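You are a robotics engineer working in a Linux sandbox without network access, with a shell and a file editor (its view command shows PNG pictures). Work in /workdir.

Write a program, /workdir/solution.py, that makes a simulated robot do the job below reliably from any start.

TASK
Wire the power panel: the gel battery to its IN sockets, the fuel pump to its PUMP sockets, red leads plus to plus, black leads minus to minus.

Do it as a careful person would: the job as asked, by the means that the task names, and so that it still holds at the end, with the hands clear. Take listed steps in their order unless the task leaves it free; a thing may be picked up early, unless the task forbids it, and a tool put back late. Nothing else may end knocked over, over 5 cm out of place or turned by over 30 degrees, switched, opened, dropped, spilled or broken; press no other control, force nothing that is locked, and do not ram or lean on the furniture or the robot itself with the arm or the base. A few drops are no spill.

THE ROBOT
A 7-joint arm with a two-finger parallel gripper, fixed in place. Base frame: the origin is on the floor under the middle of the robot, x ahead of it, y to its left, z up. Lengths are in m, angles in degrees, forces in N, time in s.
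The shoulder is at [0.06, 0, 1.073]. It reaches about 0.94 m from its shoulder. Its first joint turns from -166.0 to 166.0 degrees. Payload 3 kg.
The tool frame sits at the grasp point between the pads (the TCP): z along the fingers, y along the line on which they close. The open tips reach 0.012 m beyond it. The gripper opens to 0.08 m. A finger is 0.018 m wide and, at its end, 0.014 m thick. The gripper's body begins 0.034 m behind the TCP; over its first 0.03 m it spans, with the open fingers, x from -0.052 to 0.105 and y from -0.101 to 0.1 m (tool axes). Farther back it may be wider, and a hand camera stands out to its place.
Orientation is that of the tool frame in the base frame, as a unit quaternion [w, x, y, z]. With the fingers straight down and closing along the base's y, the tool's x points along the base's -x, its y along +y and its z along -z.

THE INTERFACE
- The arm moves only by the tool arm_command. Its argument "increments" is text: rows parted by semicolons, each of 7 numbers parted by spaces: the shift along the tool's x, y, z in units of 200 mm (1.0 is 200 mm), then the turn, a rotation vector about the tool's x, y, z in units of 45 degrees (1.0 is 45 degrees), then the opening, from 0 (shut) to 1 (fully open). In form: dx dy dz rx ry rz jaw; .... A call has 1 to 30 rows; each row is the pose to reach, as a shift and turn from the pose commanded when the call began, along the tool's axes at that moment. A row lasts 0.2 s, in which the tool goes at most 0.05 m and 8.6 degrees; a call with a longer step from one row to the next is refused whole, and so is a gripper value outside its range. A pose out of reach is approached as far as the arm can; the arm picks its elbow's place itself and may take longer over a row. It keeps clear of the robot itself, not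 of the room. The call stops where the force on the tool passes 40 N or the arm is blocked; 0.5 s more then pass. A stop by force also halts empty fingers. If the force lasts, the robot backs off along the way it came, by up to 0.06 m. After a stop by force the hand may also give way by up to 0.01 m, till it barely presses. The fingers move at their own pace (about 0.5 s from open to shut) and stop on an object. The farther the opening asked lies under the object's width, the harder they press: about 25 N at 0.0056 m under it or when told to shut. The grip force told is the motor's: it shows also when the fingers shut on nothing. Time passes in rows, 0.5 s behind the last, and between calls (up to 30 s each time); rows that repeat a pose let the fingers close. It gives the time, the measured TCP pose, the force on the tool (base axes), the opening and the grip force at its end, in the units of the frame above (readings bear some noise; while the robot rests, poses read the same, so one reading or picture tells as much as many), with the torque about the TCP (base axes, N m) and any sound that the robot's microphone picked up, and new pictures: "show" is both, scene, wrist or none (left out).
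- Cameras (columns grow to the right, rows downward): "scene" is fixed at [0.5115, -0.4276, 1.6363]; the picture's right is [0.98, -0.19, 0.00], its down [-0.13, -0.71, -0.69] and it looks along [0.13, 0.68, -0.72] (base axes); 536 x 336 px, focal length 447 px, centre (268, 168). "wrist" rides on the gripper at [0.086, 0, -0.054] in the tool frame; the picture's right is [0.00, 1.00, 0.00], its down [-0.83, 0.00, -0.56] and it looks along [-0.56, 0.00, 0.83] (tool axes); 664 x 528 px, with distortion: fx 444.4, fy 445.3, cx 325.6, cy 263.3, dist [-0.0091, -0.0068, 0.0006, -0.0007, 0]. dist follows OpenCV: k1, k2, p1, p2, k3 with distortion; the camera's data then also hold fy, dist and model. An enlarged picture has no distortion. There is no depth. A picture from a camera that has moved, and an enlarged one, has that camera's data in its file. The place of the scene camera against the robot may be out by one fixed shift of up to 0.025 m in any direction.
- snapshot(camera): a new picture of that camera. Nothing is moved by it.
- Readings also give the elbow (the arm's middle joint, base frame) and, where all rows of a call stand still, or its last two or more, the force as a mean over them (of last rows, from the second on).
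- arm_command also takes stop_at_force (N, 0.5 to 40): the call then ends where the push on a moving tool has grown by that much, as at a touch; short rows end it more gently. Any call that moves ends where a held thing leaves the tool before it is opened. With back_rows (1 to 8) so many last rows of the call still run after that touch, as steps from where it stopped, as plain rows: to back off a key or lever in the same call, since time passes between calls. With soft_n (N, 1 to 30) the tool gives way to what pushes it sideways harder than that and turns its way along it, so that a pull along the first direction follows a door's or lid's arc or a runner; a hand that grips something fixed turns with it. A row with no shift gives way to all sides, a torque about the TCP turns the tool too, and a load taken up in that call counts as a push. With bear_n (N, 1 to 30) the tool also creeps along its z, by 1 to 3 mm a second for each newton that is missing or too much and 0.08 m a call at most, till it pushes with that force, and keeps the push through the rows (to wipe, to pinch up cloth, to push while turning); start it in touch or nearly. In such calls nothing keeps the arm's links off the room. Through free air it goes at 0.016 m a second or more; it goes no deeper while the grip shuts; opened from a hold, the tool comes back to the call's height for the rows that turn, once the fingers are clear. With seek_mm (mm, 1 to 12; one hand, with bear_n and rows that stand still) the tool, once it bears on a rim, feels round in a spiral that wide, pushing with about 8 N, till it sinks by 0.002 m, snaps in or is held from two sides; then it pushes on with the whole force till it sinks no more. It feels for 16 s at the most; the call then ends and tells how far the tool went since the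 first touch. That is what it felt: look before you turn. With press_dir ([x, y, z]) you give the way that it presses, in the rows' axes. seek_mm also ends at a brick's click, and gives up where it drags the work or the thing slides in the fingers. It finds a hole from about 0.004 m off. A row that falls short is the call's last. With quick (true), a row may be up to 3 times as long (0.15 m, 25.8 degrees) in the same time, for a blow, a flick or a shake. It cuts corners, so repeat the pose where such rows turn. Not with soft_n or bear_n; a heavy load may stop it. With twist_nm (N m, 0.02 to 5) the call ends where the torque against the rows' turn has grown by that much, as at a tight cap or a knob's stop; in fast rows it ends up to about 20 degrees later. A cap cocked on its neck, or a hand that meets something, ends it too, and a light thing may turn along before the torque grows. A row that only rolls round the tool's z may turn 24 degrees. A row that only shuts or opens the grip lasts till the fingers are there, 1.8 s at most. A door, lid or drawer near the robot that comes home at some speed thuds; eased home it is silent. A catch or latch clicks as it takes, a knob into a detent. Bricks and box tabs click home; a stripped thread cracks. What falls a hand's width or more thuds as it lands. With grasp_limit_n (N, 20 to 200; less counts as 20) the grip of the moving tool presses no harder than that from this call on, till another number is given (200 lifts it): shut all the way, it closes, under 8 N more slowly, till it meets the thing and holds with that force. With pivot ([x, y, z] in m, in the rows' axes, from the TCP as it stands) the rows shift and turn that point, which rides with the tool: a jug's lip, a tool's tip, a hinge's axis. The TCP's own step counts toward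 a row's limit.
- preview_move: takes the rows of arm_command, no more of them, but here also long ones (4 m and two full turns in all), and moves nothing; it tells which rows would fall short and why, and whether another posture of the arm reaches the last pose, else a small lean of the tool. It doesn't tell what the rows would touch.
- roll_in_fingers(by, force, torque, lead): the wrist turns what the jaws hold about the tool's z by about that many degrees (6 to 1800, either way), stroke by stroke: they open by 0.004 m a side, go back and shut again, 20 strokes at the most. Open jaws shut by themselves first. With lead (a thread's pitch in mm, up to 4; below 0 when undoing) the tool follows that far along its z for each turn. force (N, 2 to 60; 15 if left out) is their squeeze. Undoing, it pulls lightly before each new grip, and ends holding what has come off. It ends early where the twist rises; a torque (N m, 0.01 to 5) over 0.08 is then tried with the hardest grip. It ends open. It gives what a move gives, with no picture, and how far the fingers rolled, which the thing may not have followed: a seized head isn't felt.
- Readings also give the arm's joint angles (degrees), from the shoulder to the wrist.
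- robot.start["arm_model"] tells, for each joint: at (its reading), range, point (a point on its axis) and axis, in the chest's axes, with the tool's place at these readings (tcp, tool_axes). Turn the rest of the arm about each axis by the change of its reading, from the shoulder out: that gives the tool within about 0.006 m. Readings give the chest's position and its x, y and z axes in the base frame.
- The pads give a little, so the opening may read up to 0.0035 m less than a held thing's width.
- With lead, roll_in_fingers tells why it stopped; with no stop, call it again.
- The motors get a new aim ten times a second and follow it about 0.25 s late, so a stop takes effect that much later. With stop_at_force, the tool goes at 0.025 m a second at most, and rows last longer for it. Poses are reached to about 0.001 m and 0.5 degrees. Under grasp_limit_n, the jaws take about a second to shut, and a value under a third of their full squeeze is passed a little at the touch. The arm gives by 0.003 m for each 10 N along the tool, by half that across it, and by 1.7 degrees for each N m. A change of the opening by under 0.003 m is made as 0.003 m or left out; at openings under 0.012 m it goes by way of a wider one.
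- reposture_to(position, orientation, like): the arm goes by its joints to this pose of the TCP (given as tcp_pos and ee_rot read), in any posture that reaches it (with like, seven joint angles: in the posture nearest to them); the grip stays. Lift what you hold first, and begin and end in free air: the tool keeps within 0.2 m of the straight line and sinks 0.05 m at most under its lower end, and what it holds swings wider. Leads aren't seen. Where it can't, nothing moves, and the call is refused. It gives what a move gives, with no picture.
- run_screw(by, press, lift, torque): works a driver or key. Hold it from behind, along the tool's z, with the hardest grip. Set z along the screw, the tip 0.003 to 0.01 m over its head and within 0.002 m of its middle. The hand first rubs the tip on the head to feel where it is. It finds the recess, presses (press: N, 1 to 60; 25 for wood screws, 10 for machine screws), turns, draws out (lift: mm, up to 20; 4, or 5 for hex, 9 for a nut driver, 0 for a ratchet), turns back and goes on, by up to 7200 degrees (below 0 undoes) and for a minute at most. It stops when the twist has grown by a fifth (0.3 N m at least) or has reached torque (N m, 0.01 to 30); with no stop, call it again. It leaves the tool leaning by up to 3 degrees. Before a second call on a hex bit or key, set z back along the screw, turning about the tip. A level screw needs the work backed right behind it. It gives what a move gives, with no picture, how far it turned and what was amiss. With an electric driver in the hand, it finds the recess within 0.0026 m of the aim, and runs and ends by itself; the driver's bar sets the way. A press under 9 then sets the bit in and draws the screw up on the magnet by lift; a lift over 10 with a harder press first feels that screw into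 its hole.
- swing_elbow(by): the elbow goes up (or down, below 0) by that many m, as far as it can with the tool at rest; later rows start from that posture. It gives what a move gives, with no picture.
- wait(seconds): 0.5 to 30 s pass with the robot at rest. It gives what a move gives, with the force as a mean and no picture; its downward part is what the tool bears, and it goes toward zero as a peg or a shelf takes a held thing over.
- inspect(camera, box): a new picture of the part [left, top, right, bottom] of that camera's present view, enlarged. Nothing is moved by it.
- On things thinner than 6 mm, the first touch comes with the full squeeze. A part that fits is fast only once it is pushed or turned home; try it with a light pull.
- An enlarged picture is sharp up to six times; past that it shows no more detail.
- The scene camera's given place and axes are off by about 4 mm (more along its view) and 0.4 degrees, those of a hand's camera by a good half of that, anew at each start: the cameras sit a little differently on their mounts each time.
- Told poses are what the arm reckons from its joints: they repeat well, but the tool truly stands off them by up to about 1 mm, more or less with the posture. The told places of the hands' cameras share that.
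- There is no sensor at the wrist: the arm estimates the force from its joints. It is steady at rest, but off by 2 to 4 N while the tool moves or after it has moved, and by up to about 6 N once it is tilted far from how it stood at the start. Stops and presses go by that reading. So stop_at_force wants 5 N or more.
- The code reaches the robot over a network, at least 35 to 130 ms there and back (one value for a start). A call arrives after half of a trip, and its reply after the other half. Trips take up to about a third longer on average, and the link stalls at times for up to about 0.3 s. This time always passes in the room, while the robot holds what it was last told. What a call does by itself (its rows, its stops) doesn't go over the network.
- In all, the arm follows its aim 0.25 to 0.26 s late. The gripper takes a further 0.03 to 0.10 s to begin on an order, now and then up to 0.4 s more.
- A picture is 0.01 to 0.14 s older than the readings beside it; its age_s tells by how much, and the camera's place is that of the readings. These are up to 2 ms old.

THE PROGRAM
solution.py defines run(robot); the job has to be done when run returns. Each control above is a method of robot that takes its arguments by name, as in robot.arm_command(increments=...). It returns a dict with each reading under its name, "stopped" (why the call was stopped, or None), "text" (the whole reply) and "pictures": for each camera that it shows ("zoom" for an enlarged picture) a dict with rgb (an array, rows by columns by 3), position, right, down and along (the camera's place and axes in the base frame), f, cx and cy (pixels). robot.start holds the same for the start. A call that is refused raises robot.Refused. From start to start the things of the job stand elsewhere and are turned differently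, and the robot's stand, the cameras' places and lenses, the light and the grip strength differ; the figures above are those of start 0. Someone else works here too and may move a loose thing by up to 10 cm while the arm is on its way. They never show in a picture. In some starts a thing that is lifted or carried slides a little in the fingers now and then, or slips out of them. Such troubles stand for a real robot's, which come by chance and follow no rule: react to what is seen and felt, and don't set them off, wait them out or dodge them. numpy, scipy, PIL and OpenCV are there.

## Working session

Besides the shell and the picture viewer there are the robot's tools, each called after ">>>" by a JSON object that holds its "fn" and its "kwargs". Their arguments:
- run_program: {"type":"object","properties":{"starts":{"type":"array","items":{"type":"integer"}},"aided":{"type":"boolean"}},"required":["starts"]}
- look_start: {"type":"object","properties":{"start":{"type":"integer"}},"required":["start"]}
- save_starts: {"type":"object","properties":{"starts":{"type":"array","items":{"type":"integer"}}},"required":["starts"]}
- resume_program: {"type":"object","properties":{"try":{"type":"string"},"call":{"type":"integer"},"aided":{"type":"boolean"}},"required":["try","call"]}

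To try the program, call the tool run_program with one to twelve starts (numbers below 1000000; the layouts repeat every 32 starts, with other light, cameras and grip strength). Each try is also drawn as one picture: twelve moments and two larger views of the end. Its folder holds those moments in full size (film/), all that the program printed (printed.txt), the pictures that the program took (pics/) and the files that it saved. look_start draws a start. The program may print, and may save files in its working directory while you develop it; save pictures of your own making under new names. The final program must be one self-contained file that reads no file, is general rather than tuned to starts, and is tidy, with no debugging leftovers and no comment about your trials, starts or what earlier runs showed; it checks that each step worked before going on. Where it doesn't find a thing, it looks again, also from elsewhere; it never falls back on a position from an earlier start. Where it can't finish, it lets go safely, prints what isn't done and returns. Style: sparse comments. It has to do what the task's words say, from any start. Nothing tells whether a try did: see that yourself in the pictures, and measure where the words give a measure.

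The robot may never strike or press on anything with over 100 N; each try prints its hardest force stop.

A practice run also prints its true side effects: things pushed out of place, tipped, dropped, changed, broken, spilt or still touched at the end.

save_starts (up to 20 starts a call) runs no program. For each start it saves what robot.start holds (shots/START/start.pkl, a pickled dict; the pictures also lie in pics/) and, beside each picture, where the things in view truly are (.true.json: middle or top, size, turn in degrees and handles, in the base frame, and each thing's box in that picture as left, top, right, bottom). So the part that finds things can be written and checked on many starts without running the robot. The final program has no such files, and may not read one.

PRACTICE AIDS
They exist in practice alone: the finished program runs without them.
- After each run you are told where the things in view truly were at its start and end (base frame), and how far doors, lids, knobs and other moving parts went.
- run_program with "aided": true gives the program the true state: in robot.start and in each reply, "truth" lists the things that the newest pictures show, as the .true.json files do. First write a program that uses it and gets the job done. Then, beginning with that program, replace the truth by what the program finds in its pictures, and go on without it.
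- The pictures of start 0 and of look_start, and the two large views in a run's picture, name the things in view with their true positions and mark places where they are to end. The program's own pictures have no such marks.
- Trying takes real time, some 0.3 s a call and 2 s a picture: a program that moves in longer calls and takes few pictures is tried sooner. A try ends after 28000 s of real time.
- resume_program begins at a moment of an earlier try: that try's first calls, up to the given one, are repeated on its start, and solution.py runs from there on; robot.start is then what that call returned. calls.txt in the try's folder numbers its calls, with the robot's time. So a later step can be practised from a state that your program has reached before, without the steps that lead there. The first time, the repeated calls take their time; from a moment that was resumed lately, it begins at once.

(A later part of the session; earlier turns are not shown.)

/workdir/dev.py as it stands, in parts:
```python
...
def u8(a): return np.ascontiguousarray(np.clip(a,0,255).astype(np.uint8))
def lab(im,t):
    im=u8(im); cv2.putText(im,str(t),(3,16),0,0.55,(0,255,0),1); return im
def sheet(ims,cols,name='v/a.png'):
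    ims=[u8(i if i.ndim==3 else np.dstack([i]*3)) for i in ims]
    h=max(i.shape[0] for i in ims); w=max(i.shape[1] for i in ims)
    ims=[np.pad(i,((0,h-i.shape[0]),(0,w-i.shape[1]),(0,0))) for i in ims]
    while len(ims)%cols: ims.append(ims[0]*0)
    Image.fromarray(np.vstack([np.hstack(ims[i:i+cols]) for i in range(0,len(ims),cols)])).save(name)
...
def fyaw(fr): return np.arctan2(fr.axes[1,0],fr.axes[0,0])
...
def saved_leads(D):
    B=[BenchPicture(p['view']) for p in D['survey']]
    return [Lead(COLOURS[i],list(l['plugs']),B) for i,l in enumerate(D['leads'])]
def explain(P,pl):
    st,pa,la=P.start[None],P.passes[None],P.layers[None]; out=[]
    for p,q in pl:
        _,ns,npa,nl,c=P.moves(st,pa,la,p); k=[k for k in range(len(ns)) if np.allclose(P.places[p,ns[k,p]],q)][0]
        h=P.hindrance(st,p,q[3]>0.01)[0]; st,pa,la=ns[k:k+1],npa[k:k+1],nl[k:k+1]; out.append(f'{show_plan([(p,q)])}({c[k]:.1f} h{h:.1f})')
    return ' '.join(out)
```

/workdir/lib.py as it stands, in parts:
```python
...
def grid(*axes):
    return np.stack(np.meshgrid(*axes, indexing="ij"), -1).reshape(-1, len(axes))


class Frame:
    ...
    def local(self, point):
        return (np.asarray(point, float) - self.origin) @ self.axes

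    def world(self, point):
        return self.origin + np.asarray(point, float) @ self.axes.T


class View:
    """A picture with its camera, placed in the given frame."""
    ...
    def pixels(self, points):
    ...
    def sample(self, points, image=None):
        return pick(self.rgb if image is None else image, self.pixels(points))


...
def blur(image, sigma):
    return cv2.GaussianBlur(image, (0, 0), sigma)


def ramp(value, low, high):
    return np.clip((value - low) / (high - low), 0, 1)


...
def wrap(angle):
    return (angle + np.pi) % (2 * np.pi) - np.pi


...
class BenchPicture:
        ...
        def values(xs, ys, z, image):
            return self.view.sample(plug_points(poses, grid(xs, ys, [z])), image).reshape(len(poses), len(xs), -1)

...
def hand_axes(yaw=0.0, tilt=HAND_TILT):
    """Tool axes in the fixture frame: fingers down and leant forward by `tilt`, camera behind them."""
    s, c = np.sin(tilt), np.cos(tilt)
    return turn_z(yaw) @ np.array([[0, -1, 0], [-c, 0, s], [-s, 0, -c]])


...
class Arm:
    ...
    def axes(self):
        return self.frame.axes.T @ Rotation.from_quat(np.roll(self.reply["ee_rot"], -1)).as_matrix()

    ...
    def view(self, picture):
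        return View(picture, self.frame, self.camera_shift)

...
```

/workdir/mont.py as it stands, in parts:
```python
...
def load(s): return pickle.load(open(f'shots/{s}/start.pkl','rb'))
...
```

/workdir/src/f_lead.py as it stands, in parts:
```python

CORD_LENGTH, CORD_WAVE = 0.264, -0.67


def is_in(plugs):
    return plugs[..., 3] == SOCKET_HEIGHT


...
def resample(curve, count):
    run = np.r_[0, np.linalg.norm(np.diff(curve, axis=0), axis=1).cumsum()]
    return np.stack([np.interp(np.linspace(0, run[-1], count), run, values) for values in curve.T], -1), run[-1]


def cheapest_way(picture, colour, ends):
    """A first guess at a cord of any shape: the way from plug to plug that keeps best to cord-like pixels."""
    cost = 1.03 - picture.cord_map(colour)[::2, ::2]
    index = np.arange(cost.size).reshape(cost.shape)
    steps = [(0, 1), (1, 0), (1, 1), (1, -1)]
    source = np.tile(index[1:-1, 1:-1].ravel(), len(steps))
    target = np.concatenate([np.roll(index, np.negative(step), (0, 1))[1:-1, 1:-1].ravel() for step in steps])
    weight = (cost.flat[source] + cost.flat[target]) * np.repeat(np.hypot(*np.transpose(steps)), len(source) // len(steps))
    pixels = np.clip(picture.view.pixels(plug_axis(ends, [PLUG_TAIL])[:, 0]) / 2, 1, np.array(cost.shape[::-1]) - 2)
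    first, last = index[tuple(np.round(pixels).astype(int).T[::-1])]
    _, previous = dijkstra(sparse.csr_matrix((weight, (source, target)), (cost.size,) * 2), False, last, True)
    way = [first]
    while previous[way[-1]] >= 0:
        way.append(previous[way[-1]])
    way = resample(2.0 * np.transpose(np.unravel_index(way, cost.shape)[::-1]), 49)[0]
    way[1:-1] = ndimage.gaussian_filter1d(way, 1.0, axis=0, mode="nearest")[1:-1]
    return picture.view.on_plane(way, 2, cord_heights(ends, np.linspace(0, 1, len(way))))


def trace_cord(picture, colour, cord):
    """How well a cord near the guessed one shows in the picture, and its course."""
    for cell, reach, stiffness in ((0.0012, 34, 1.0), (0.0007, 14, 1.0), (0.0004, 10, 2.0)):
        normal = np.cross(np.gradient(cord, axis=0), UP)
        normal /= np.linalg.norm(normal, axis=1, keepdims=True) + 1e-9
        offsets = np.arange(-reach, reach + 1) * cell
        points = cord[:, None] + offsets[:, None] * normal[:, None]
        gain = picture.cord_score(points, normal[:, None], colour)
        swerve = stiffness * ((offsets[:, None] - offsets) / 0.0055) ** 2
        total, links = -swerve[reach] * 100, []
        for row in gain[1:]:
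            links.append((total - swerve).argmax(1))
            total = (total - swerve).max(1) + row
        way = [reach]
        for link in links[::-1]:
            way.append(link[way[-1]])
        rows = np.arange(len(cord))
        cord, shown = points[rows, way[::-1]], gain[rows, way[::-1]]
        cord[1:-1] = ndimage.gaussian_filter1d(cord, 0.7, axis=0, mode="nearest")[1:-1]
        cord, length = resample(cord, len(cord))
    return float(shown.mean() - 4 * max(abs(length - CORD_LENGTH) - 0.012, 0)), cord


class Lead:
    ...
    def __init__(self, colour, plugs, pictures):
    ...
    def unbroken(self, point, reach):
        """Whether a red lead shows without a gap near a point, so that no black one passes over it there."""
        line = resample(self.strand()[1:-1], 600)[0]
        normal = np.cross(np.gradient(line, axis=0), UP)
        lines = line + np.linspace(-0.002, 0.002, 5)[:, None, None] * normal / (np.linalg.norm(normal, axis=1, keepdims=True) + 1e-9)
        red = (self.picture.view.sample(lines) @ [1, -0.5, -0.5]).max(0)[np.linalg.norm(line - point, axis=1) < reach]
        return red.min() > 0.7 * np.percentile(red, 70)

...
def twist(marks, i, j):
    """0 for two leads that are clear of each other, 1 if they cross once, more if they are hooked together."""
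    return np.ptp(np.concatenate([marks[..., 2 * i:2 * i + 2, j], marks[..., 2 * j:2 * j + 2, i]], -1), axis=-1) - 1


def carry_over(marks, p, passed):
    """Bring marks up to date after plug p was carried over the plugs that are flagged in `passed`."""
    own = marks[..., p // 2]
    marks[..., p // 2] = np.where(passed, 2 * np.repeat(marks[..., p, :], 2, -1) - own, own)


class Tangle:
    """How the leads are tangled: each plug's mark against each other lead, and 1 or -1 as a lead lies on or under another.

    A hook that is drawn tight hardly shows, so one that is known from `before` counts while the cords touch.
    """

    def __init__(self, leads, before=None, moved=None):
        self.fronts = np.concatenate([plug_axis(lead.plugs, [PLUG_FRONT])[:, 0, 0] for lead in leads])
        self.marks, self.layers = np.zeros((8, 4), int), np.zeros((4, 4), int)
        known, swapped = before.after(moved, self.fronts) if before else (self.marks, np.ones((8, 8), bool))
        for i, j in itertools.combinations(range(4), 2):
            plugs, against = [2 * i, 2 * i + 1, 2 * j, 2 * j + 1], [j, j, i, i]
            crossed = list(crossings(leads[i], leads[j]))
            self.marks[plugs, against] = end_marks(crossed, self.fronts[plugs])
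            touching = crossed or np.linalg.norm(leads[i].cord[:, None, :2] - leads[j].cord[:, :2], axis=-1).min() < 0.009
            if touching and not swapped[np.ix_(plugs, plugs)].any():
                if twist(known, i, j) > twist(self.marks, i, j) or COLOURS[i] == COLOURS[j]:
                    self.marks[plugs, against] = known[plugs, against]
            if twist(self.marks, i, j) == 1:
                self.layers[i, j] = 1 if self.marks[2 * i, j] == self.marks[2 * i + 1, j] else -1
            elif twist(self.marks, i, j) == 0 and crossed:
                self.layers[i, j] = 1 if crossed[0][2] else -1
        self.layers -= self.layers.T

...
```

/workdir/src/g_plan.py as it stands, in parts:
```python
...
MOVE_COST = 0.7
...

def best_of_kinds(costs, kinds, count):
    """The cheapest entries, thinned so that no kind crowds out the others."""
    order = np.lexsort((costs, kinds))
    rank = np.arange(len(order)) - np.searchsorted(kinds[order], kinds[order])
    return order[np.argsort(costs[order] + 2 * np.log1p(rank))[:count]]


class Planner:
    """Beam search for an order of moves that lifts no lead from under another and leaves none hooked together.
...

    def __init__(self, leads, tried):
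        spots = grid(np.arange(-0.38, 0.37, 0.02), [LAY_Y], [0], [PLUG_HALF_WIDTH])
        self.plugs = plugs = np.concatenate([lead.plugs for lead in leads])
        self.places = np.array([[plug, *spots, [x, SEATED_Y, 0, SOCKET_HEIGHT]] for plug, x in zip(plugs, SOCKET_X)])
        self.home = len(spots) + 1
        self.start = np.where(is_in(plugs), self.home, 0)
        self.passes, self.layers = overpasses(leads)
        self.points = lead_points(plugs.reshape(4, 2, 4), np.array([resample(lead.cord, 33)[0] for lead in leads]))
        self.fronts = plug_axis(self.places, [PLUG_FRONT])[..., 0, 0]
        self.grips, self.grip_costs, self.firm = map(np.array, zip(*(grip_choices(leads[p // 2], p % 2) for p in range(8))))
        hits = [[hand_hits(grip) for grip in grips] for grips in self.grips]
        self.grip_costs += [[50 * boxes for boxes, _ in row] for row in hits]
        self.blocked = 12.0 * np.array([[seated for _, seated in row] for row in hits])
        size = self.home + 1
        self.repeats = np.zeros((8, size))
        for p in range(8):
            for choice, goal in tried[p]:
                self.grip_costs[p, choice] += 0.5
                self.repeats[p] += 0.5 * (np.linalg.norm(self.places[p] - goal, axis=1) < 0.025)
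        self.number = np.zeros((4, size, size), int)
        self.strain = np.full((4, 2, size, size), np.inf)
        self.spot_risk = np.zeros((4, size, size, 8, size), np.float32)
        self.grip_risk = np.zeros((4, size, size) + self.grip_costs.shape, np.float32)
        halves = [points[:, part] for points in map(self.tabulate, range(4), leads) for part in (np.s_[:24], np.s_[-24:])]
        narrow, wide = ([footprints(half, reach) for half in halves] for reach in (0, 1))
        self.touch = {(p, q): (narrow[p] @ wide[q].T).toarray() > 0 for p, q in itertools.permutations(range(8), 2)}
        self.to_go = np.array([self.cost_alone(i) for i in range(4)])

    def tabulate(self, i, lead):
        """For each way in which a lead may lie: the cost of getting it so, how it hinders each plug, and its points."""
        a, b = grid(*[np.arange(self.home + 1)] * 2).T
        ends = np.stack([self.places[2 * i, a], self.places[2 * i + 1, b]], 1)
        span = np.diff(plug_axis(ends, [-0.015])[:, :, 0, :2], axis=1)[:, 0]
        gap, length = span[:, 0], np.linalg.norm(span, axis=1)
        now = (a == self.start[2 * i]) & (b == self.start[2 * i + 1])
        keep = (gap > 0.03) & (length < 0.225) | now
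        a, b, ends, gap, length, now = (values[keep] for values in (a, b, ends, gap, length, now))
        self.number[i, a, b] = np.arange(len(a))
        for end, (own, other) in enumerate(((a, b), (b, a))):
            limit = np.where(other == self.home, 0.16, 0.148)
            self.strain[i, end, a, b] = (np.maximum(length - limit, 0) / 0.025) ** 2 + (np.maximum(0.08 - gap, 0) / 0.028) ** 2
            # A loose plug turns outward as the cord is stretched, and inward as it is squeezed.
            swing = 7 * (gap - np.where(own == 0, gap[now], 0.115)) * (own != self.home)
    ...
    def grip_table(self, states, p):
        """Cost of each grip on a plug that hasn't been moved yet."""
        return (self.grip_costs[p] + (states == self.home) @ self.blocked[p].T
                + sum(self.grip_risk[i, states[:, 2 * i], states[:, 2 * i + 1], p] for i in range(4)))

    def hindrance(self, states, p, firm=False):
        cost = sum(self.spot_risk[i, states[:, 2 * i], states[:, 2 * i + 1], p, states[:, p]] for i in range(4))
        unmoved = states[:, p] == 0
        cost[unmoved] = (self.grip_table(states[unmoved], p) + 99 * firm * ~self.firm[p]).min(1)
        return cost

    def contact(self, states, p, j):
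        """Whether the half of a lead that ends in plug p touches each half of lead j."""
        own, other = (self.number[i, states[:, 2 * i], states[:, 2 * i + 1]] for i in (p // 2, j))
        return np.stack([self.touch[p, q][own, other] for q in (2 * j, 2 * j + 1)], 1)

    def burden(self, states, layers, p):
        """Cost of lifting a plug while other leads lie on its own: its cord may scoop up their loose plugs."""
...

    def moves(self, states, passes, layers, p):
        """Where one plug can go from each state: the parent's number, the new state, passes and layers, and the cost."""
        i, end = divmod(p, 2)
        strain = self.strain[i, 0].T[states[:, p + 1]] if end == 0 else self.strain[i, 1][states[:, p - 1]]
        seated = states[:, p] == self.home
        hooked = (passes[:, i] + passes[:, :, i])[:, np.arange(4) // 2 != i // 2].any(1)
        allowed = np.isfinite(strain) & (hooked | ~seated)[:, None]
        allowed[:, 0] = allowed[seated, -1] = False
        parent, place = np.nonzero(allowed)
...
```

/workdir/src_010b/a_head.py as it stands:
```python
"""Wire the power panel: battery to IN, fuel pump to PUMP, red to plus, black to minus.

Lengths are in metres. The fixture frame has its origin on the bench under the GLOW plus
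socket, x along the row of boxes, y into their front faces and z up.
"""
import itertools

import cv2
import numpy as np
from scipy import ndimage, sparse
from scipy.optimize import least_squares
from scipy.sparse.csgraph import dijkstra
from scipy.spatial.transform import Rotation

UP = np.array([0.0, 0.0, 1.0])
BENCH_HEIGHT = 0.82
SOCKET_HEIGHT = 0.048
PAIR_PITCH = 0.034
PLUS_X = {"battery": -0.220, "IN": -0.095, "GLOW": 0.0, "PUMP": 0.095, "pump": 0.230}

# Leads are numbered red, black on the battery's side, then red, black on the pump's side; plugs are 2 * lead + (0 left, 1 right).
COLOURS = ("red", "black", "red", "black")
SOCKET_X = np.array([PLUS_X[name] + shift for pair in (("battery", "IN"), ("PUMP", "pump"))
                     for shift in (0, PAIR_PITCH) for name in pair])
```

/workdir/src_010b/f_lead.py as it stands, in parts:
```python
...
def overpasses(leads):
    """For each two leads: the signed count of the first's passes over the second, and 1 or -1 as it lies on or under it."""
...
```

View /workdir/v/a.png

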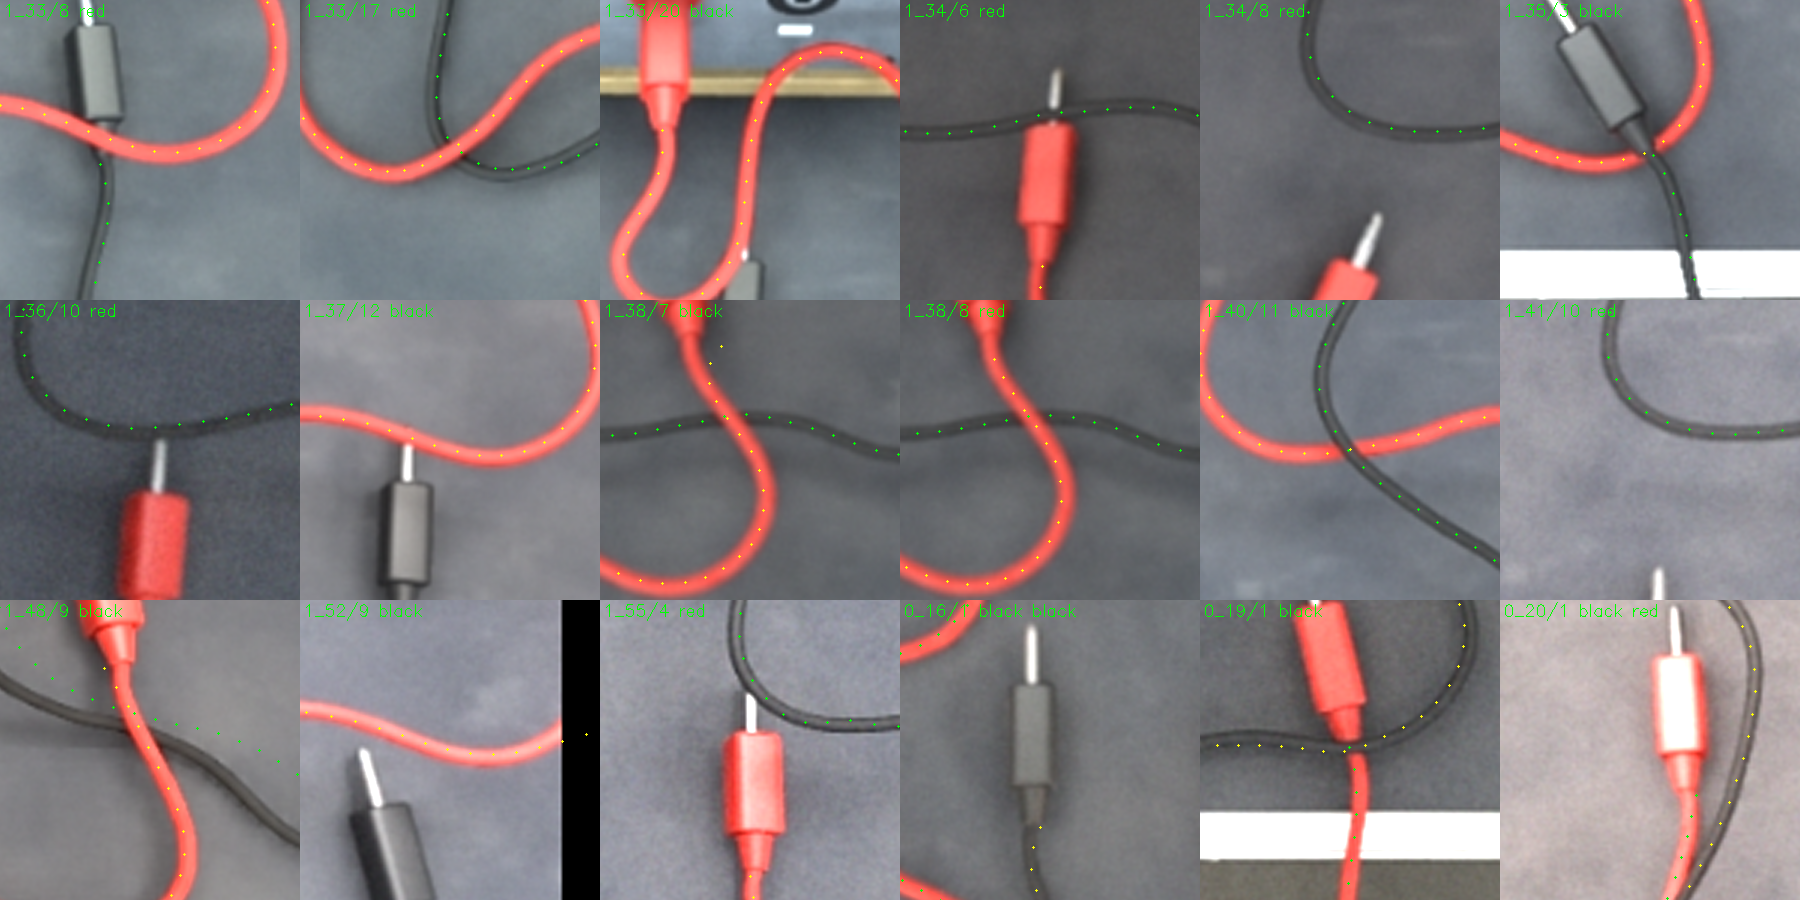

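```bash
cd /workdir && python - <<'E'
p='src/f_lead.py'; s=open(p).read()
s=s.replace("np.linspace(-0.002, 0.002, 5)[:, None, None] * normal / (np.linalg.norm(normal, axis=1, keepdims=True) + 1e-9)","np.linspace(-0.005, 0.005, 11)[:, None, None] * sideways(line)")
s=s.replace("        normal = np.cross(np.gradient(line, axis=0), UP)\n","")
s=s.replace('''        normal = np.cross(np.gradient(cord, axis=0), UP)
        normal /= np.linalg.norm(normal, axis=1, keepdims=True) + 1e-9
        offsets = np.arange(-reach, reach + 1) * cell
''','''        normal, offsets = sideways(cord), np.arange(-reach, reach + 1) * cell
''')
s=s.replace('''def cheapest_way''','''def sideways(curve):
    normal = np.cross(np.gradient(curve, axis=0), UP)
    return normal / (np.linalg.norm(normal, axis=1, keepdims=True) + 1e-9)


def cheapest_way''')
s=s.replace('''    A hook that is drawn tight hardly shows, so one that is known from `before` counts while the cords touch.
''','''    A hook hardly shows where cords touch without a clean crossing; there, one that is known from `before` counts.
''')
old=s[s.index("            touching = crossed or"):s.index("            if twist(self.marks, i, j) == 1:")]
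s=s.replace(old,'''            touching = np.sum(cdist(*(resample(leads[k].cord[:, :2], 264)[0] for k in (i, j))).min(1) < 0.0055)
            doubtful = touching > 16 * len(crossed) and twist(known, i, j) > twist(self.marks, i, j)
            if (doubtful or touching and COLOURS[i] == COLOURS[j]) and not swapped[np.ix_(plugs, plugs)].any():
                self.marks[plugs, against] = known[plugs, against]
''')
open(p,'w').write(s)
p='src/a_head.py'; s=open(p).read()
s=s.replace("from scipy.spatial.transform","from scipy.spatial.distance import cdist\nfrom scipy.spatial.transform")
open(p,'w').write(s)

p='src/g_plan.py'; s=open(p).read()
s=s.replace("def __init__(self, leads, tried):","def __init__(self, leads, tangle, tried):")
s=s.replace("        self.passes, self.layers = overpasses(leads)\n","        self.marks, self.layers = tangle.marks[None].astype(np.int16), tangle.layers[None].astype(np.int8)\n")
s=s.replace("self.start = np.where(is_in(plugs), self.home, 0)","self.start = np.where(is_in(plugs), self.home, 0)[None]")
s=s.replace("now = (a == self.start[2 * i]) & (b == self.start[2 * i + 1])","now = (a == self.start[0, 2 * i]) & (b == self.start[0, 2 * i + 1])")
old=s[s.index("    def moves(self"):]
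new='''    def moves(self, states, marks, layers, p):
        """Where one plug can go from each state: the parent's number, the new state, marks and layers, and the cost."""
        i, end = divmod(p, 2)
        strain = self.strain[i, 0].T[states[:, p + 1]] if end == 0 else self.strain[i, 1][states[:, p - 1]]
        twists = {j: twist(marks, i, j) for j in range(4) if j != i}
        seated = states[:, p] == self.home
        hooked = np.any([twists[j] > (i // 2 == j // 2) for j in twists], 0)
        allowed = np.isfinite(strain) & (hooked | ~seated)[:, None]
        allowed[:, 0] = allowed[seated, -1] = False
        parent, place = np.nonzero(allowed)
        plugged = place == self.home
        cost = (MOVE_COST + 4 * seated + self.burden(states, layers, p))[parent] + strain[parent, place]
        cost += np.where(plugged, self.hindrance(states, p, True)[parent], self.hindrance(states, p)[parent])
        fronts, after = self.fronts[np.arange(8), states][parent], self.fronts[p, place]
        new, marks, layers, way = states[parent], marks[parent], layers[parent], np.abs(after - fronts[:, p])
        cost += self.repeats[p, place] * (new[:, p] == 0)
        new[:, p] = place
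        cost += way + 0.7 * self.hindrance(new, p)
        carry_over(marks, p, (fronts < fronts[:, p, None]) != (fronts < after[:, None]))
        for j in twists:
            before, left = twists[j][parent], twist(marks, i, j)
            stays_under = (layers[:, i, j] < 0) & self.contact(states, p ^ 1, j).any(1)[parent]
            under = np.where(left == 1, marks[:, 2 * i, j] != marks[:, 2 * i + 1, j], stays_under)
            layers[:, i, j] = (1 - 2 * under) * (left < 2)
            layers[:, j, i] = -layers[:, i, j]
            # Hooked leads drag each other along, and a cord follows its plug over another one only if it goes well past it.
            cost += (before > 1) * (left >= before) * (2 + 15 * way)
            narrow = 1 - ramp(np.abs(after[:, None] - fronts[:, 2 * j:2 * j + 2]).min(1), 0.02, 0.07)
            cost += 2 * narrow * (left != before) * ((i // 2 != j // 2) | (before > 1))
            if i // 2 != j // 2:
                cost += 2 * plugged * (left > 0) + self.contact(new, p, j).any(1) * (0.5 + 3 * plugged)
        return parent, new, marks, layers, cost

    def estimate(self, states, twists):
        """Cost still to come, apart from hindrances; in a finished state, the cost of what is left tangled."""
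        total = sum(self.to_go[i, states[:, 2 * i], states[:, 2 * i + 1]] for i in range(4))
        done = (states == self.home).reshape(-1, 4, 2).all(-1)
        for (i, j), turns in zip(PAIRS, twists.T):
            if i // 2 == j // 2:
                total += 3 * np.maximum(turns - 1, 0)
            else:
                total += np.maximum(3 * turns, 7 * turns - 4) + 30 * turns * (done[:, i] & done[:, j])
        return total

    def outlook(self, states, layers):
        """A guess at what the hindrances to the loose plugs will cost."""
        return sum(0.8 * np.minimum(self.hindrance(states, p, True) + self.burden(states, layers, p), 4)
                   * (states[:, p] != self.home) for p in range(8))

    def plan(self, width=1500):
        """The cheapest moves found, each as a plug's number and its new pose."""
        states, marks, layers = self.start, self.marks, self.layers
        costs, routes = np.zeros(1), np.zeros((1, 0, 2), int)
        self.cost, best_route, nearest = np.inf, [], np.inf
        mix = np.random.default_rng(0).integers(1, 2 ** 40, 30)
        while len(states) and routes.shape[1] < 32:
            options = [self.moves(states, marks, layers, p) for p in range(8)]
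            moved = np.concatenate([np.full(len(option[0]), p) for p, option in enumerate(options)])
            parent, states, marks, layers, extra = map(np.concatenate, zip(*options))
            twists = all_twists(marks)
            costs, to_come = costs[parent] + extra + 0.5 * (twists > 1).any(1), self.estimate(states, twists)
            totals = costs + to_come
            kinds = np.c_[(states == self.home).reshape(-1, 4, 2).sum(-1), twists[:, 1:5], twists[:, [0, 5]] > 1] @ mix[:10]
            order = np.flatnonzero(totals < self.cost)
            order = order[best_of_kinds(totals[order], kinds[order], 8 * width)]
            keys = np.c_[states[order], twists[order], layers[order].reshape(-1, 16)] @ mix
            order = order[np.unique(keys, return_index=True)[1]]
            outlook = totals[order] + self.outlook(states[order], layers[order])
            order = order[best_of_kinds(outlook, kinds[order], width)]
            states, marks, layers, costs, to_come = (values[order] for values in (states, marks, layers, costs, to_come))
            step = np.c_[moved[order], states[np.arange(len(order)), moved[order]]]
            routes = np.concatenate([routes[parent[order]], step[:, None]], 1)
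            finished = np.where((states == self.home).all(1), costs + to_come, np.inf)
            promise = to_come + 0.2 * costs
            if finished.min(initial=np.inf) < self.cost:
                self.cost, best_route = finished.min(), routes[finished.argmin()]
            elif self.cost == np.inf and promise.min(initial=np.inf) < nearest:
                nearest, best_route = promise.min(), routes[promise.argmin()]
        return [(p, self.places[p, place]) for p, place in best_route]

    def best_grip(self, p, firm):
        return int(np.argmin(self.grip_table(self.start, p)[0] + 99 * firm * ~self.firm[p]))

    def spare_spot(self, p):
        """The best spot for a plug that has to be laid down."""
        _, states, marks, _, costs = self.moves(self.start, self.marks, self.layers, p)
        costs = costs + self.estimate(states, all_twists(marks)) + 999 * (states[:, p] == self.home)
        return self.places[p, states[costs.argmin(), p]]
'''
s=s.replace(old,new)
s=s.replace('''def best_of_kinds''','''def all_twists(marks):
    return np.stack([twist(marks, i, j) for i, j in PAIRS], -1)


def best_of_kinds''')
open(p,'w').write(s)
p='src/f_lead.py'; s=open(p).read()
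s=s.replace("CORD_LENGTH, CORD_WAVE = 0.264, -0.67\n","CORD_LENGTH, CORD_WAVE = 0.264, -0.67\nPAIRS = list(itertools.combinations(range(4), 2))\n")
s=s.replace("        for i, j in itertools.combinations(range(4), 2):\n            plugs, against","        for i, j in PAIRS:\n            plugs, against")
open(p,'w').write(s)
p='dev.py'; s=open(p).read()
s=s.replace("st,pa,la=P.start[None],P.passes[None],P.layers[None]","st,pa,la=P.start,P.marks,P.layers").replace("({c[k]:.1f} h{h:.1f})')","({c[k]:.1f}'+(f' h{h:.1f}' if h>0.3 else '')+(' T'+''.join(map(str,all_twists(pa)[0])) if all_twists(pa).max()>1 else '')+')')")
open(p,'w').write(s)
E
cat > t_plan.py <<'E'
from dev import *
import sys
def go(n,L):
    t=time.time(); T=Tangle(L); P=Planner(L,T,[[]]*8); t1=time.time(); pl=P.plan(); t2=time.time(); p,q=pl[0]; P.spare_spot(p); g=P.best_grip(p,q[3]>0.01)
    print(n,f'{t1-t:.1f}+{t2-t1:.1f}s',len(pl),round(P.cost,1),'g',g,all_twists(T.marks),'|',explain(P,pl))
for r,s,k in eval(sys.argv[1]):
    go((s,k),saved_leads(step(f'{r:03d}_start{s}',k)))
E
./mk.sh; python t_plan.py "[(10,0,0),(10,20,10),(11,35,0),(11,35,3),(11,55,0),(11,55,6),(10,25,0),(11,33,12),(11,51,9),(11,48,9)]"
```

```text
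(0, 0) 0.4+1.9s 14 21.1 g 0 [0 0 0 1 0 0] | b1L@-18(1.2) b1R@-12(1.7) r2L@0(0.8) r2R@16(1.0) r2L!(1.1) b1R!(0.8) b3R@30(1.0) r2R!(0.8) b3L!(4.7 h0.8) b1L!(0.7) r0L@-28(1.7) r0R!(4.1) b3R!(0.7) r0L!(0.8)
(20, 10) 0.3+1.8s 14 30.6 g 0 [0 0 0 2 0 0] | r2L@-8(9.2 h4.8) b3L!(1.2) b1L@-16(0.9) r0L!(1.2) b1L@-18(0.8) b1R@-14(7.2) r2L@0(0.9) b1R!(0.8) b1L!(0.8) r2R@16(1.3) r2L!(1.1) r2R!(1.1 h0.4) b3R!(1.2) r0R!(3.0 h0.8)
(35, 0) 0.3+3.1s 18 37.6 g 0 [0 0 0 3 0 0] | r2R@6(4.5 T000200) r2L@-8(1.7) b1L@-4(2.0) b1R@0(3.7) b1L!(7.4 h1.2) b1R@-14(2.7) b3R!(1.4) r0L@-30(0.7) r2L@0(1.3) r2R@16(1.0) r2L!(1.1) b1R@-4(0.8) r0R@-14(1.1) r2R!(0.8) b3L!(2.7 h0.4) r0L!(0.8) r0R!(0.9) b1R!(2.3)
(35, 3) 0.3+2.4s 22 44.1 g 0 [0 0 0 4 0 1] | b1L@6(5.1 T000401) r2L@0(10.6 T000201) b1L@-6(3.3) b3R@34(0.7) b3L@28(1.3) r0L@-30(0.7) r0R@-14(1.0) r2L@16(2.5) r2R!(0.8) r2L@18(1.9) b1R@2(0.8) r2L@8(0.8) b3L@18(1.3) b3R!(0.8) b3L!(1.0) b1L@-4(1.2) r0L!(0.8) r0R!(0.7) r2L!(2.3) b1L@-12(1.8) b1R!(1.3) b1L!(2.2 h1.5)
(55, 0) 0.3+1.8s 11 25.6 g 0 [2 0 0 0 0 1] | b1R!(3.0 T200001) b1L@-26(5.7) b3L!(0.7) b3R!(0.7) r0L@-32(0.7) r0R@-16(1.6) r0L!(1.3) r0R!(1.4 h0.6) r2L!(3.2) r2R!(3.8 h1.5) b1L!(2.9 h0.6)
(55, 6) 0.3+1.0s 9 26.9 g 18 [2 0 0 0 0 1] | b1L@-10(9.8 h3.7 T200001) r0R@-16(4.5 T200001) b1L!(2.5) r2L@8(1.6) r2R!(1.9 h0.9) r2L!(0.8) b1R!(1.3) r0L!(1.3) r0R!(2.2 h1.5)
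(25, 0) 0.3+1.3s 11 18.9 g 0 [0 0 0 0 0 2] | b3R@28(4.3 T000002) b3L@12(1.5) r2L!(0.7) r2R!(0.8) b3R!(1.4) b3L!(4.4 h2.2) b1R!(0.8) r0L@-26(1.2) b1L!(0.7) r0R!(1.9) r0L!(0.7)
(33, 12) 0.3+0.4s 5 13.9 g 0 [1 0 0 0 0 0] | b3L@18(3.0 h1.7) b3R!(0.8) b3L!(1.2 h0.4) r2L!(2.2) b1L!(6.7 h4.4)
(51, 9) 0.3+0.5s 7 11.3 g 0 [0 0 0 0 0 0] | b1L@-14(1.8 h0.5) b1R!(0.8) b1L!(1.0) r2L!(0.7) b3L!(3.9 h1.3) b3R!(0.7) r0L!(2.4)
(48, 9) 0.3+0.6s 7 10.7 g 2 [0 0 0 0 0 1] | r2L!(1.1) r2R!(1.2 h0.4) b1R!(0.7) r0R@-16(2.5 h0.7) b3R!(1.8 h0.6) r0L!(1.3) r0R!(2.2 h1.5)
```

```bash
cd /workdir && cat > t8.py <<'E'
from dev import *
out=[]
for run in sorted(glob.glob('runs/01[01]_start*')):
    run=run[5:]
    for k in range(1,30):
        try: D=step(run,k)
        except FileNotFoundError: break
        for p in D['pics']:
            if p['tag'] in('ready','grip') and 0.0095<p['opening']<0.0135:
                T=[q for q in p['truth'] if 'plug' in q['name']]
                if not T: continue
                q=min(T,key=lambda q:np.linalg.norm(D['fr'].local(q['centre'])-p['pos']))
                fr=Frame(D['fr'].world(p['pos']),D['fr'].axes@p['axes']@hand_axes().T)
                out.append(dict(name=f"{run[2]}_{run[9:]}/{k-1}{p['tag'][0]}",pic=p['pic'],fr=(fr.origin,fr.axes),shift=D['shift'],colour=q['name'].split()[0],c=fr.local(q['centre']),tilt=q['tilt'],yaw=np.degrees(wrap(np.radians(q['yaw'])-fyaw(fr)))))
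pickle.dump(out,open('held.pkl','wb')); print(len(out),np.unique([o['tilt'] for o in out],return_counts=True))
E
python t8.py; cat > t9.py <<'E'
from dev import *
H=pickle.load(open('held.pkl','rb')); ims=[]
rng=np.random.default_rng(1)
pick_=[h for h in H if h['tilt']<86 and h['name'][-1]=='r' and '51/' not in h['name']][:6]+[H[i] for i in rng.choice(len(H),6)]
for h in pick_:
    v=View(h['pic'],Frame(*h['fr']),h['shift']); im=u8(255*(v.rgb/255)**0.6)
    R=Rotation.from_rotvec([np.radians(h['tilt']-90),0,0]).as_matrix()
    for P in ([[-6,-21,-6],[6,-21,-6],[6,-21,6],[-6,-21,6]],[[-6,5,6],[6,5,6]],[[-1,21,0],[1,21,0]]):
        cv2.polylines(im,[np.round(v.pixels(h['c']+np.array(P)/1000@R.T)).astype(np.int32)],True,(0,255,0),1)
    ims.append(lab(im[::-1,::-1][110:,170:500],f"{h['name']} t{h['tilt']} y{h['c'][1]*1000:.0f}"))
sheet(ims,6)
E
python t9.py
```

```text
543 (array([71, 72, 73, 76, 77, 78, 80, 81, 82, 83, 85, 86, 87, 88, 89, 90, 91, 92, 93, 94, 95]), array([  1,   5,   7,   7,   3,   2,   5,   2,   2,   1,   1,   4,   3,  15,  48, 328,  90,   7,   9,   2,   1]))
```

View /workdir/v/a.png

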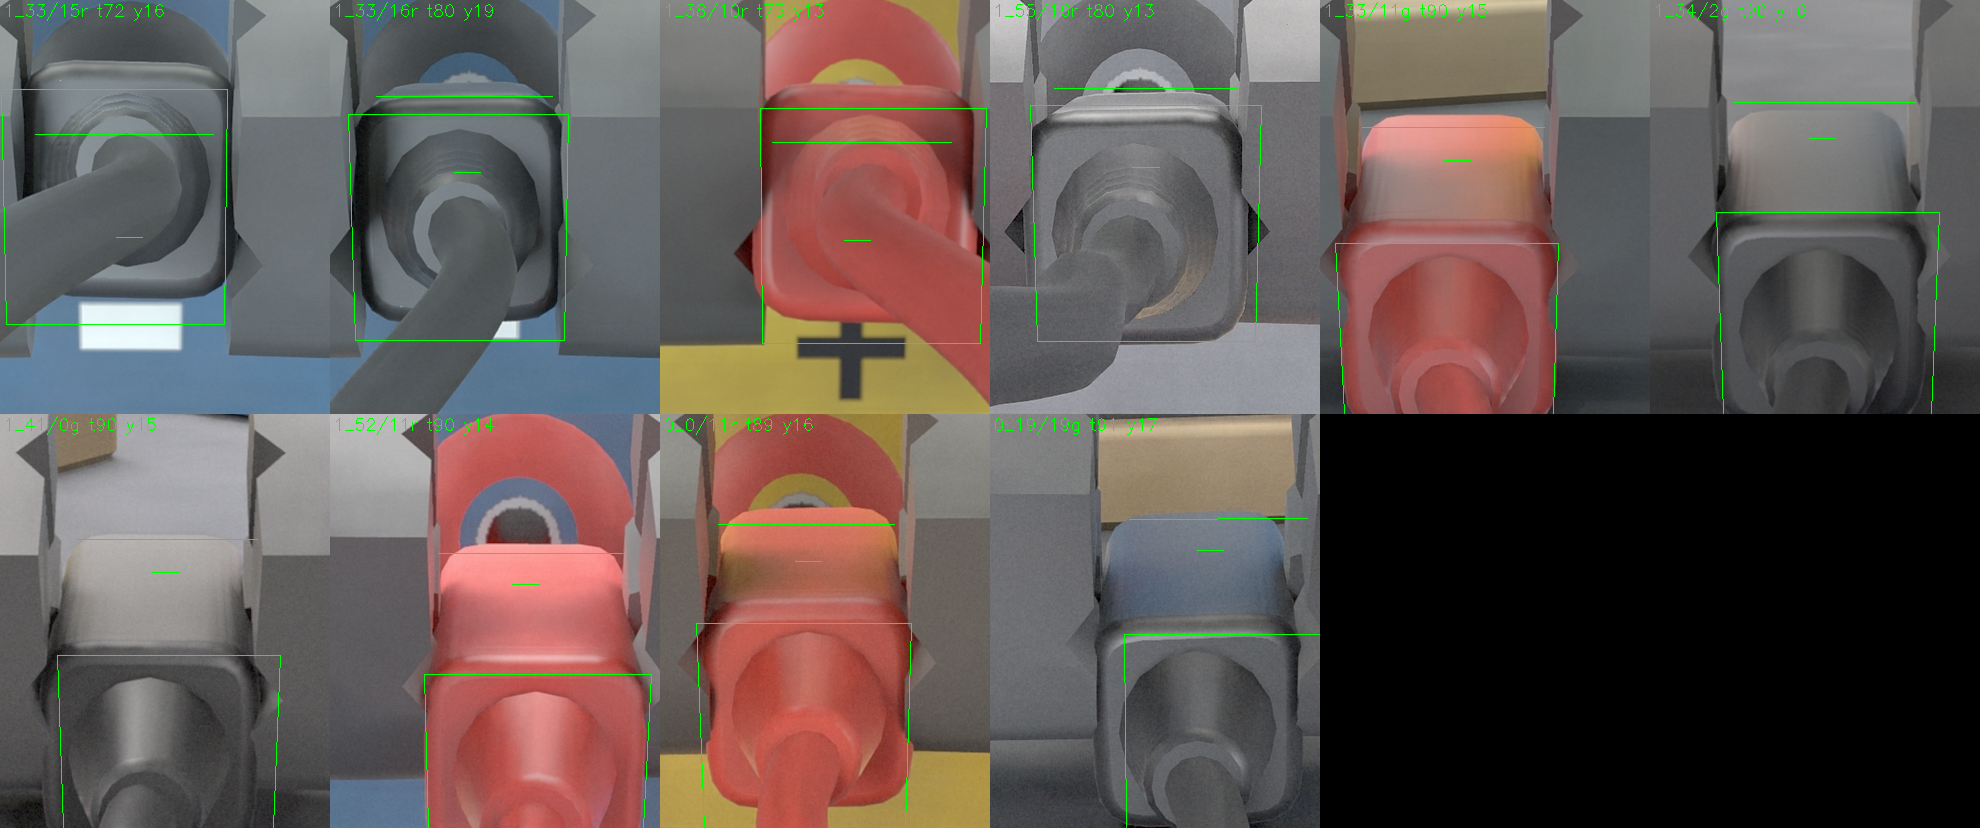

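```bash
cd /workdir && cat > t10.py <<'E'
from dev import *
import sys
G=dict(base=0.0047,end=0.0028,cone=0.0102,flat=0.005,front=0.025,top=0.006,w=[2,1,1,1,1.5,1.5],sat=0.12,neutral=0.55)
def held_plug(view,G=G):
    log = blur(np.log(view.rgb + 8), 1.5)
    angles = np.radians(np.linspace(-20, 200, 12))
    ring = np.c_[np.cos(angles), 0 * angles, np.sin(angles)]
    run, right = np.linspace(-0.003, 0.003, 12)[:, None], np.array([1.0, 0, 0])
    normals = np.array([ring, UP + 0 * run, right + 0 * run, -right + 0 * run, ring, UP + 0 * run])
    edges = normals * np.array([G['base'], G['flat'], G['flat'], G['flat'], G['end'], G['top']])[:, None, None]
    edges += [0 * ring, run * right, run * UP, run * UP, 0 * ring - [0, G['cone'], 0], run * right + [0, G['front'], 0]]
    def scores(poses, reach, parts):
        turns = Rotation.from_rotvec(poses[:, 3:] * right).as_matrix()
        outer, inner = (view.sample(poses[:, None, None, :3] + np.einsum("nij,pkj->npki", turns, edges[:parts] + side * reach * normals[:parts]), log) for side in (1, -1))
        step = np.linalg.norm(outer - inner, axis=-1)
        strength = (step / (step + G['sat'])).mean(-1)
        strength[:, 5:] = np.where(poses[:, 3:] < -0.2, G['neutral'], strength[:, 5:])
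        return strength @ G['w'][:parts]/sum(G['w'][:parts])
    poses = grid(np.arange(-10, 11) * 0.0003, np.arange(-3, 4) * 0.003 - 0.006, np.arange(-52, 0) * 0.0003, [0])
    faces = poses[np.argsort(-scores(poses, 0.0003, 4))[:6]]
    poses = (faces[:, None] + grid([0], [0], np.arange(-2, 3) * 0.00015, np.radians(np.arange(-28, 13, 0.5)))).reshape(-1, 4)
    pose = poses[scores(poses, 0.0002, 6).argmax()]
    steps = np.arange(-2, 3)
    for _ in range(2):
        poses = pose + grid(steps * 0.0001, steps * 0.001, steps * 0.00015, steps * 0.005)
        found = scores(poses, 0.00015, 6); pose = poses[found.argmax()]
    return found.max(), pose
H=pickle.load(open('held.pkl','rb'))
def ev(hs,G=G):
    R=[]
    for h in hs:
        s,q=held_plug(View(h['pic'],Frame(*h['fr']),h['shift']),G); a=np.radians(h['tilt']-90)
        rear=h['c']-0.021*np.array([0,np.cos(a),np.sin(a)])
        R.append([s,*(q[:3]-rear)*1000,np.degrees(q[3]-a),h['tilt']])
    return np.array(R)
if __name__=='__main__':
    hs=[h for i,h in enumerate(H) if h['name'][-1]=='r']; t=time.time(); R=ev(hs); print(len(hs),(time.time()-t)/len(hs))
    print(np.percentile(R,[2,10,50,90,98],axis=0))
    for h,r in zip(hs,R):
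        if abs(r[4]-np.median(R[:,4]))>1.6 or h['tilt']<86: print(h['name'],h['colour'],r.round(2))
E
python t10.py
```

```text
187 0.1463503289350214
[[  0.624  -2.06  -12.597   1.35  -28.899  73.   ]
 [  0.647  -1.105 -11.602   3.517 -26.1    88.   ]
 [  0.678   0.017  -9.161   9.01   -2.5    90.   ]
 [  0.711   0.701  -4.732  10.29    1.115  91.   ]
 [  0.734   1.122  -0.181  11.135   9.486  93.   ]]
0_0/4r black [ 0.69  1.5  -8.36  5.44  8.21 91.  ]
0_0/5r black [ 0.69  0.36 -6.94  2.88 -0.5  89.  ]
0_0/6r black [  0.63   0.23  -8.57  10.97 -29.    91.  ]
0_0/8r red [ 0.72 -0.04 -9.48 10.52  0.29 90.  ]
0_0/10r red [  0.65   0.51 -10.14  13.41  -7.79  95.  ]
0_0/12r black [  0.69   1.03 -10.35   3.29  -0.21  90.  ]
0_16/2r black [  0.66   0.87  -4.45   9.68 -24.5   90.  ]
0_16/4r red [  0.69   0.69  -7.36  10.65 -22.35  90.  ]
0_16/9r black [  0.65   0.27  -3.33  10.04 -23.5   91.  ]
0_16/14r red [  0.68   0.41 -12.47   5.56  -5.29  90.  ]
0_18/0r red [  0.68  -0.97  -4.87   9.09 -21.93  89.  ]
0_18/1r black [  0.68  -0.57  -7.98   9.91 -27.86  90.  ]
0_18/3r red [  0.69  -0.4   -6.78   8.56 -27.21  90.  ]
0_18/5r red [  0.67   0.24  -9.3    9.31 -23.5   90.  ]
0_18/6r red [ 0.67 -0.36 -9.92  8.24  0.93 90.  ]
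0_18/7r black [  0.68   0.16  -9.71  10.33 -24.71  90.  ]
0_18/8r black [ 0.62  0.06 -7.23  9.68 -4.79 91.  ]
0_19/6r black [  0.68  -0.73 -10.34  10.38  -4.79  91.  ]
0_19/11r red [  0.66  -0.35 -12.49   9.49  -0.71  90.  ]
0_19/23r red [  0.72  -1.5  -10.86   5.12  -7.29  89.  ]
0_20/0r black [  0.65   0.65  -9.3    9.03 -22.93  91.  ]
0_22/1r red [  0.68   0.02 -10.93   8.39   0.79  90.  ]
0_22/7r red [  0.69  -0.7   -7.79   8.99 -28.29  90.  ]
0_22/9r black [  0.63  -0.32  -3.93  -5.08 -25.21  90.  ]
0_22/10r black [ 0.69  0.01 -7.03  1.14 -0.79 91.  ]
0_23/0r black [ 0.65 -0.05 -6.98  9.01  2.93 89.  ]
0_23/2r black [  0.65  -0.19  -7.04  10.6  -25.93  91.  ]
0_23/4r red [ 0.69  0.9  -8.83  8.86  0.86 90.  ]
0_23/5r black [ 0.65 -0.11 -3.77  8.43  9.29 90.  ]
0_23/10r black [  0.61  -0.12 -10.54   7.19   1.79  94.  ]
0_23/11r black [  0.67   0.41  -3.64  10.19 -22.79  90.  ]
0_23/15r red [  0.68  -0.03  -1.84   8.94 -24.29  90.  ]
0_23/18r red [  0.68   0.32 -10.77  11.24 -26.36  90.  ]
0_24/0r black [  0.67  -0.5  -10.41   5.3    7.29  90.  ]
0_24/4r black [  0.67  -0.12 -11.02  10.33  -4.79  91.  ]
0_24/8r black [  0.64  -0.3  -11.23  10.41 -27.57  89.  ]
0_25/3r black [  0.64   0.81  -8.22  11.18 -30.57  93.  ]
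0_25/5r red [  0.68   0.3  -10.68   8.67  -0.5   88.  ]
0_25/6r red [  0.69   0.3   -3.97  11.19 -27.5   93.  ]
0_25/7r black [ 0.65 -0.15 -9.52  9.23 10.5  90.  ]
0_25/10r black [ 0.66  0.91 -9.41  8.99 -4.21 90.  ]
0_25/11r red [ 0.68  0.2  -7.77  9.09  0.   90.  ]
0_27/0r red [ 0.67  0.74 -6.02  8.96  0.29 90.  ]
0_27/4r black [  0.66  -0.05  -6.53   9.44 -23.35  88.  ]
0_27/5r red [  0.7    1.07 -10.57   9.96 -27.5   90.  ]
0_27/7r red [ 0.67  1.15 -9.03  8.5  -0.5  90.  ]
0_27/8r black [  0.68   0.67 -10.63  10.04 -22.    89.  ]
0_27/9r black [ 0.67  1.34 -7.73  8.2  -0.29 89.  ]
0_3/13r black [  0.66  -1.17  -0.51   9.65 -25.71  90.  ]
0_7/0r red [  0.71  -0.14  -8.06   9.23 -25.71  91.  ]
0_7/3r red [ 0.7  -0.12 -9.59  9.5   1.   90.  ]
0_7/4r black [  0.69   0.17  -8.83   9.77 -24.93  90.  ]
0_7/5r red [  0.69  -0.08  -8.73   9.05 -23.5   89.  ]
0_7/7r black [  0.7    0.43 -11.52   3.6   -0.64  89.  ]
0_7/8r red [ 0.68 -0.13 -9.52  9.44 -0.71 90.  ]
0_7/9r black [  0.65  -0.32  -4.11   9.17 -20.79  90.  ]
1_33/6r red [ 0.73  0.46 -9.86 11.12 10.29 90.  ]
1_33/10r black [  0.66   0.68  -9.7    9.98 -21.86  89.  ]
1_33/15r black [ 0.7   1.13 -5.06  3.38 12.   72.  ]
1_33/16r black [  0.76   0.16 -11.3    3.68  -1.07  80.  ]
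1_33/18r black [ 0.64  0.13 -2.54  8.59 -4.5  90.  ]
1_33/20r black [ 0.65  0.13 -0.09  1.43  3.43 89.  ]
1_34/3r black [  0.66  -1.11 -12.6    8.16  -0.71  88.  ]
1_34/4r black [  0.64  -0.7  -10.07   8.95 -29.57  91.  ]
1_34/5r black [ 0.71 -0.25 -9.31  3.79  5.07 91.  ]
1_34/9r red [ 0.7  -0.5  -6.67  7.19  1.   90.  ]
1_34/10r red [  0.68  -0.75  -7.07   8.69 -25.86  90.  ]
1_35/14r red [  0.68  -1.09 -10.28   9.18 -25.    90.  ]
1_36/0r black [  0.67  -0.23  -9.87  10.04 -25.57  91.  ]
1_36/1r black [  0.62   0.34  -6.29   8.14 -12.    91.  ]
1_36/8r black [  0.69   0.4   -7.76   8.39 -28.29  90.  ]
1_36/9r black [  0.68   0.32  -5.53   9.05 -28.    90.  ]
1_36/10r red [  0.7    0.44 -10.42   9.69 -28.29  90.  ]
1_37/8r black [  0.69   0.72 -11.83   9.32 -26.5   90.  ]
1_37/12r red [  0.66  -0.21  -9.8    9.19 -28.86  90.  ]
1_37/13r black [  0.69   0.07 -10.08   9.89 -23.79  90.  ]
1_37/15r black [  0.64   0.09 -11.43  10.33 -22.86  90.  ]
1_37/16r black [  0.68   0.49  -9.61   9.92 -28.57  90.  ]
1_38/4r black [ 0.65 -0.07 -8.13  9.7   0.36 90.  ]
1_38/5r black [ 0.66 -0.49 -9.66 10.1   1.   89.  ]
1_38/7r black [  0.69   0.18 -11.1    5.07   1.5   90.  ]
1_38/8r red [ 0.68 -0.18 -7.8   9.06  0.07 90.  ]
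1_38/9r red [ 0.67  0.53 -9.43  9.49 -0.5  90.  ]
1_38/10r red [ 0.67 -0.84 -6.56  3.65 -0.07 73.  ]
1_38/11r red [  0.67   0.07   2.22   7.94 -22.79  88.  ]
1_38/12r red [  0.67   0.17  -9.75   8.93 -21.07  87.  ]
1_38/13r red [  0.67  -0.04  -8.7   10.26 -24.64  89.  ]
1_40/1r red [ 0.67  0.24 -8.11  8.35  0.   88.  ]
1_40/2r red [  0.69  -0.42  -5.31   9.62 -24.35  90.  ]
1_40/6r black [  0.65   0.59  -9.32   9.44 -22.07  90.  ]
1_40/7r black [  0.67   0.24 -11.11   9.54 -23.86  91.  ]
1_40/9r red [  0.69  -0.22  -6.36   9.49 -21.5   91.  ]
1_40/10r black [  0.65   0.09 -10.32   8.5    0.79  90.  ]
1_40/11r black [  0.68  -0.26  -3.8    8.63 -21.64  90.  ]
1_41/2r black [ 0.65 -0.17 -6.95 10.96 10.   92.  ]
1_41/4r red [  0.69  -0.12 -12.13   9.82  -4.21  91.  ]
1_41/7r black [  0.67   0.29  -4.86  10.04 -22.71  91.  ]
1_41/8r red [  0.66   0.4   -7.41  10.73 -27.29  90.  ]
1_41/9r black [ 0.66  0.43 -8.08  9.43  0.07 90.  ]
1_41/10r red [ 0.7  -0.19 -5.24  8.69  0.29 90.  ]
1_48/0r black [  0.66  -0.34  -6.14   9.39 -22.29  90.  ]
1_48/6r black [ 0.69  0.62 -8.27  3.84  8.5  90.  ]
1_48/9r black [  0.73  -0.52 -11.64   4.17   7.29  88.  ]
1_48/12r black [ 0.67  0.32 -7.32  8.46  0.   90.  ]
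1_48/14r red [ 0.68  0.14 -4.93  9.91 -7.21 94.  ]
1_48/19r red [  0.67  -0.25  -4.18   8.19 -29.29  91.  ]
1_51/13r black [  0.62  -1.98 -12.45   9.43 -23.    90.  ]
1_51/15r black [ 0.68 -1.1  -4.55  2.87  1.29 73.  ]
1_51/16r black [ 0.63 -1.51  5.39 -1.69  8.29 72.  ]
1_51/18r black [  0.73  -2.32 -12.06   5.66  -4.36  82.  ]
1_51/19r black [ 0.7  -2.59 -7.7   1.59  5.71 76.  ]
1_51/20r black [  0.68  -1.56 -10.81   2.52  -7.5   73.  ]
1_51/21r black [  0.75  -2.28 -10.52   1.87   3.21  76.  ]
1_51/22r black [  0.76  -1.99 -14.89   2.41   2.71  76.  ]
1_51/23r black [  0.71  -2.24 -11.69   2.89  -4.07  73.  ]
1_52/1r red [ 0.69  0.69 -6.92  9.24  0.21 90.  ]
1_52/7r black [  0.62   1.05  -8.12   9.86 -22.5   90.  ]
1_52/8r red [  0.66   0.17 -10.66  10.48 -23.79  91.  ]
1_52/10r black [ 0.67  1.12 -6.69  8.71 -0.71 90.  ]
1_52/11r red [ 0.69 -0.45 -7.28  9.41  0.29 90.  ]
1_55/1r black [  0.68   0.14  -8.59   9.75 -20.21  90.  ]
1_55/2r black [  0.7    0.21  -9.68   8.54 -28.57  90.  ]
1_55/13r black [ 0.73 -0.2  -9.95  5.   -7.   90.  ]
1_55/16r black [  0.68  -0.31  -8.21   3.52 -16.86  80.  ]
```

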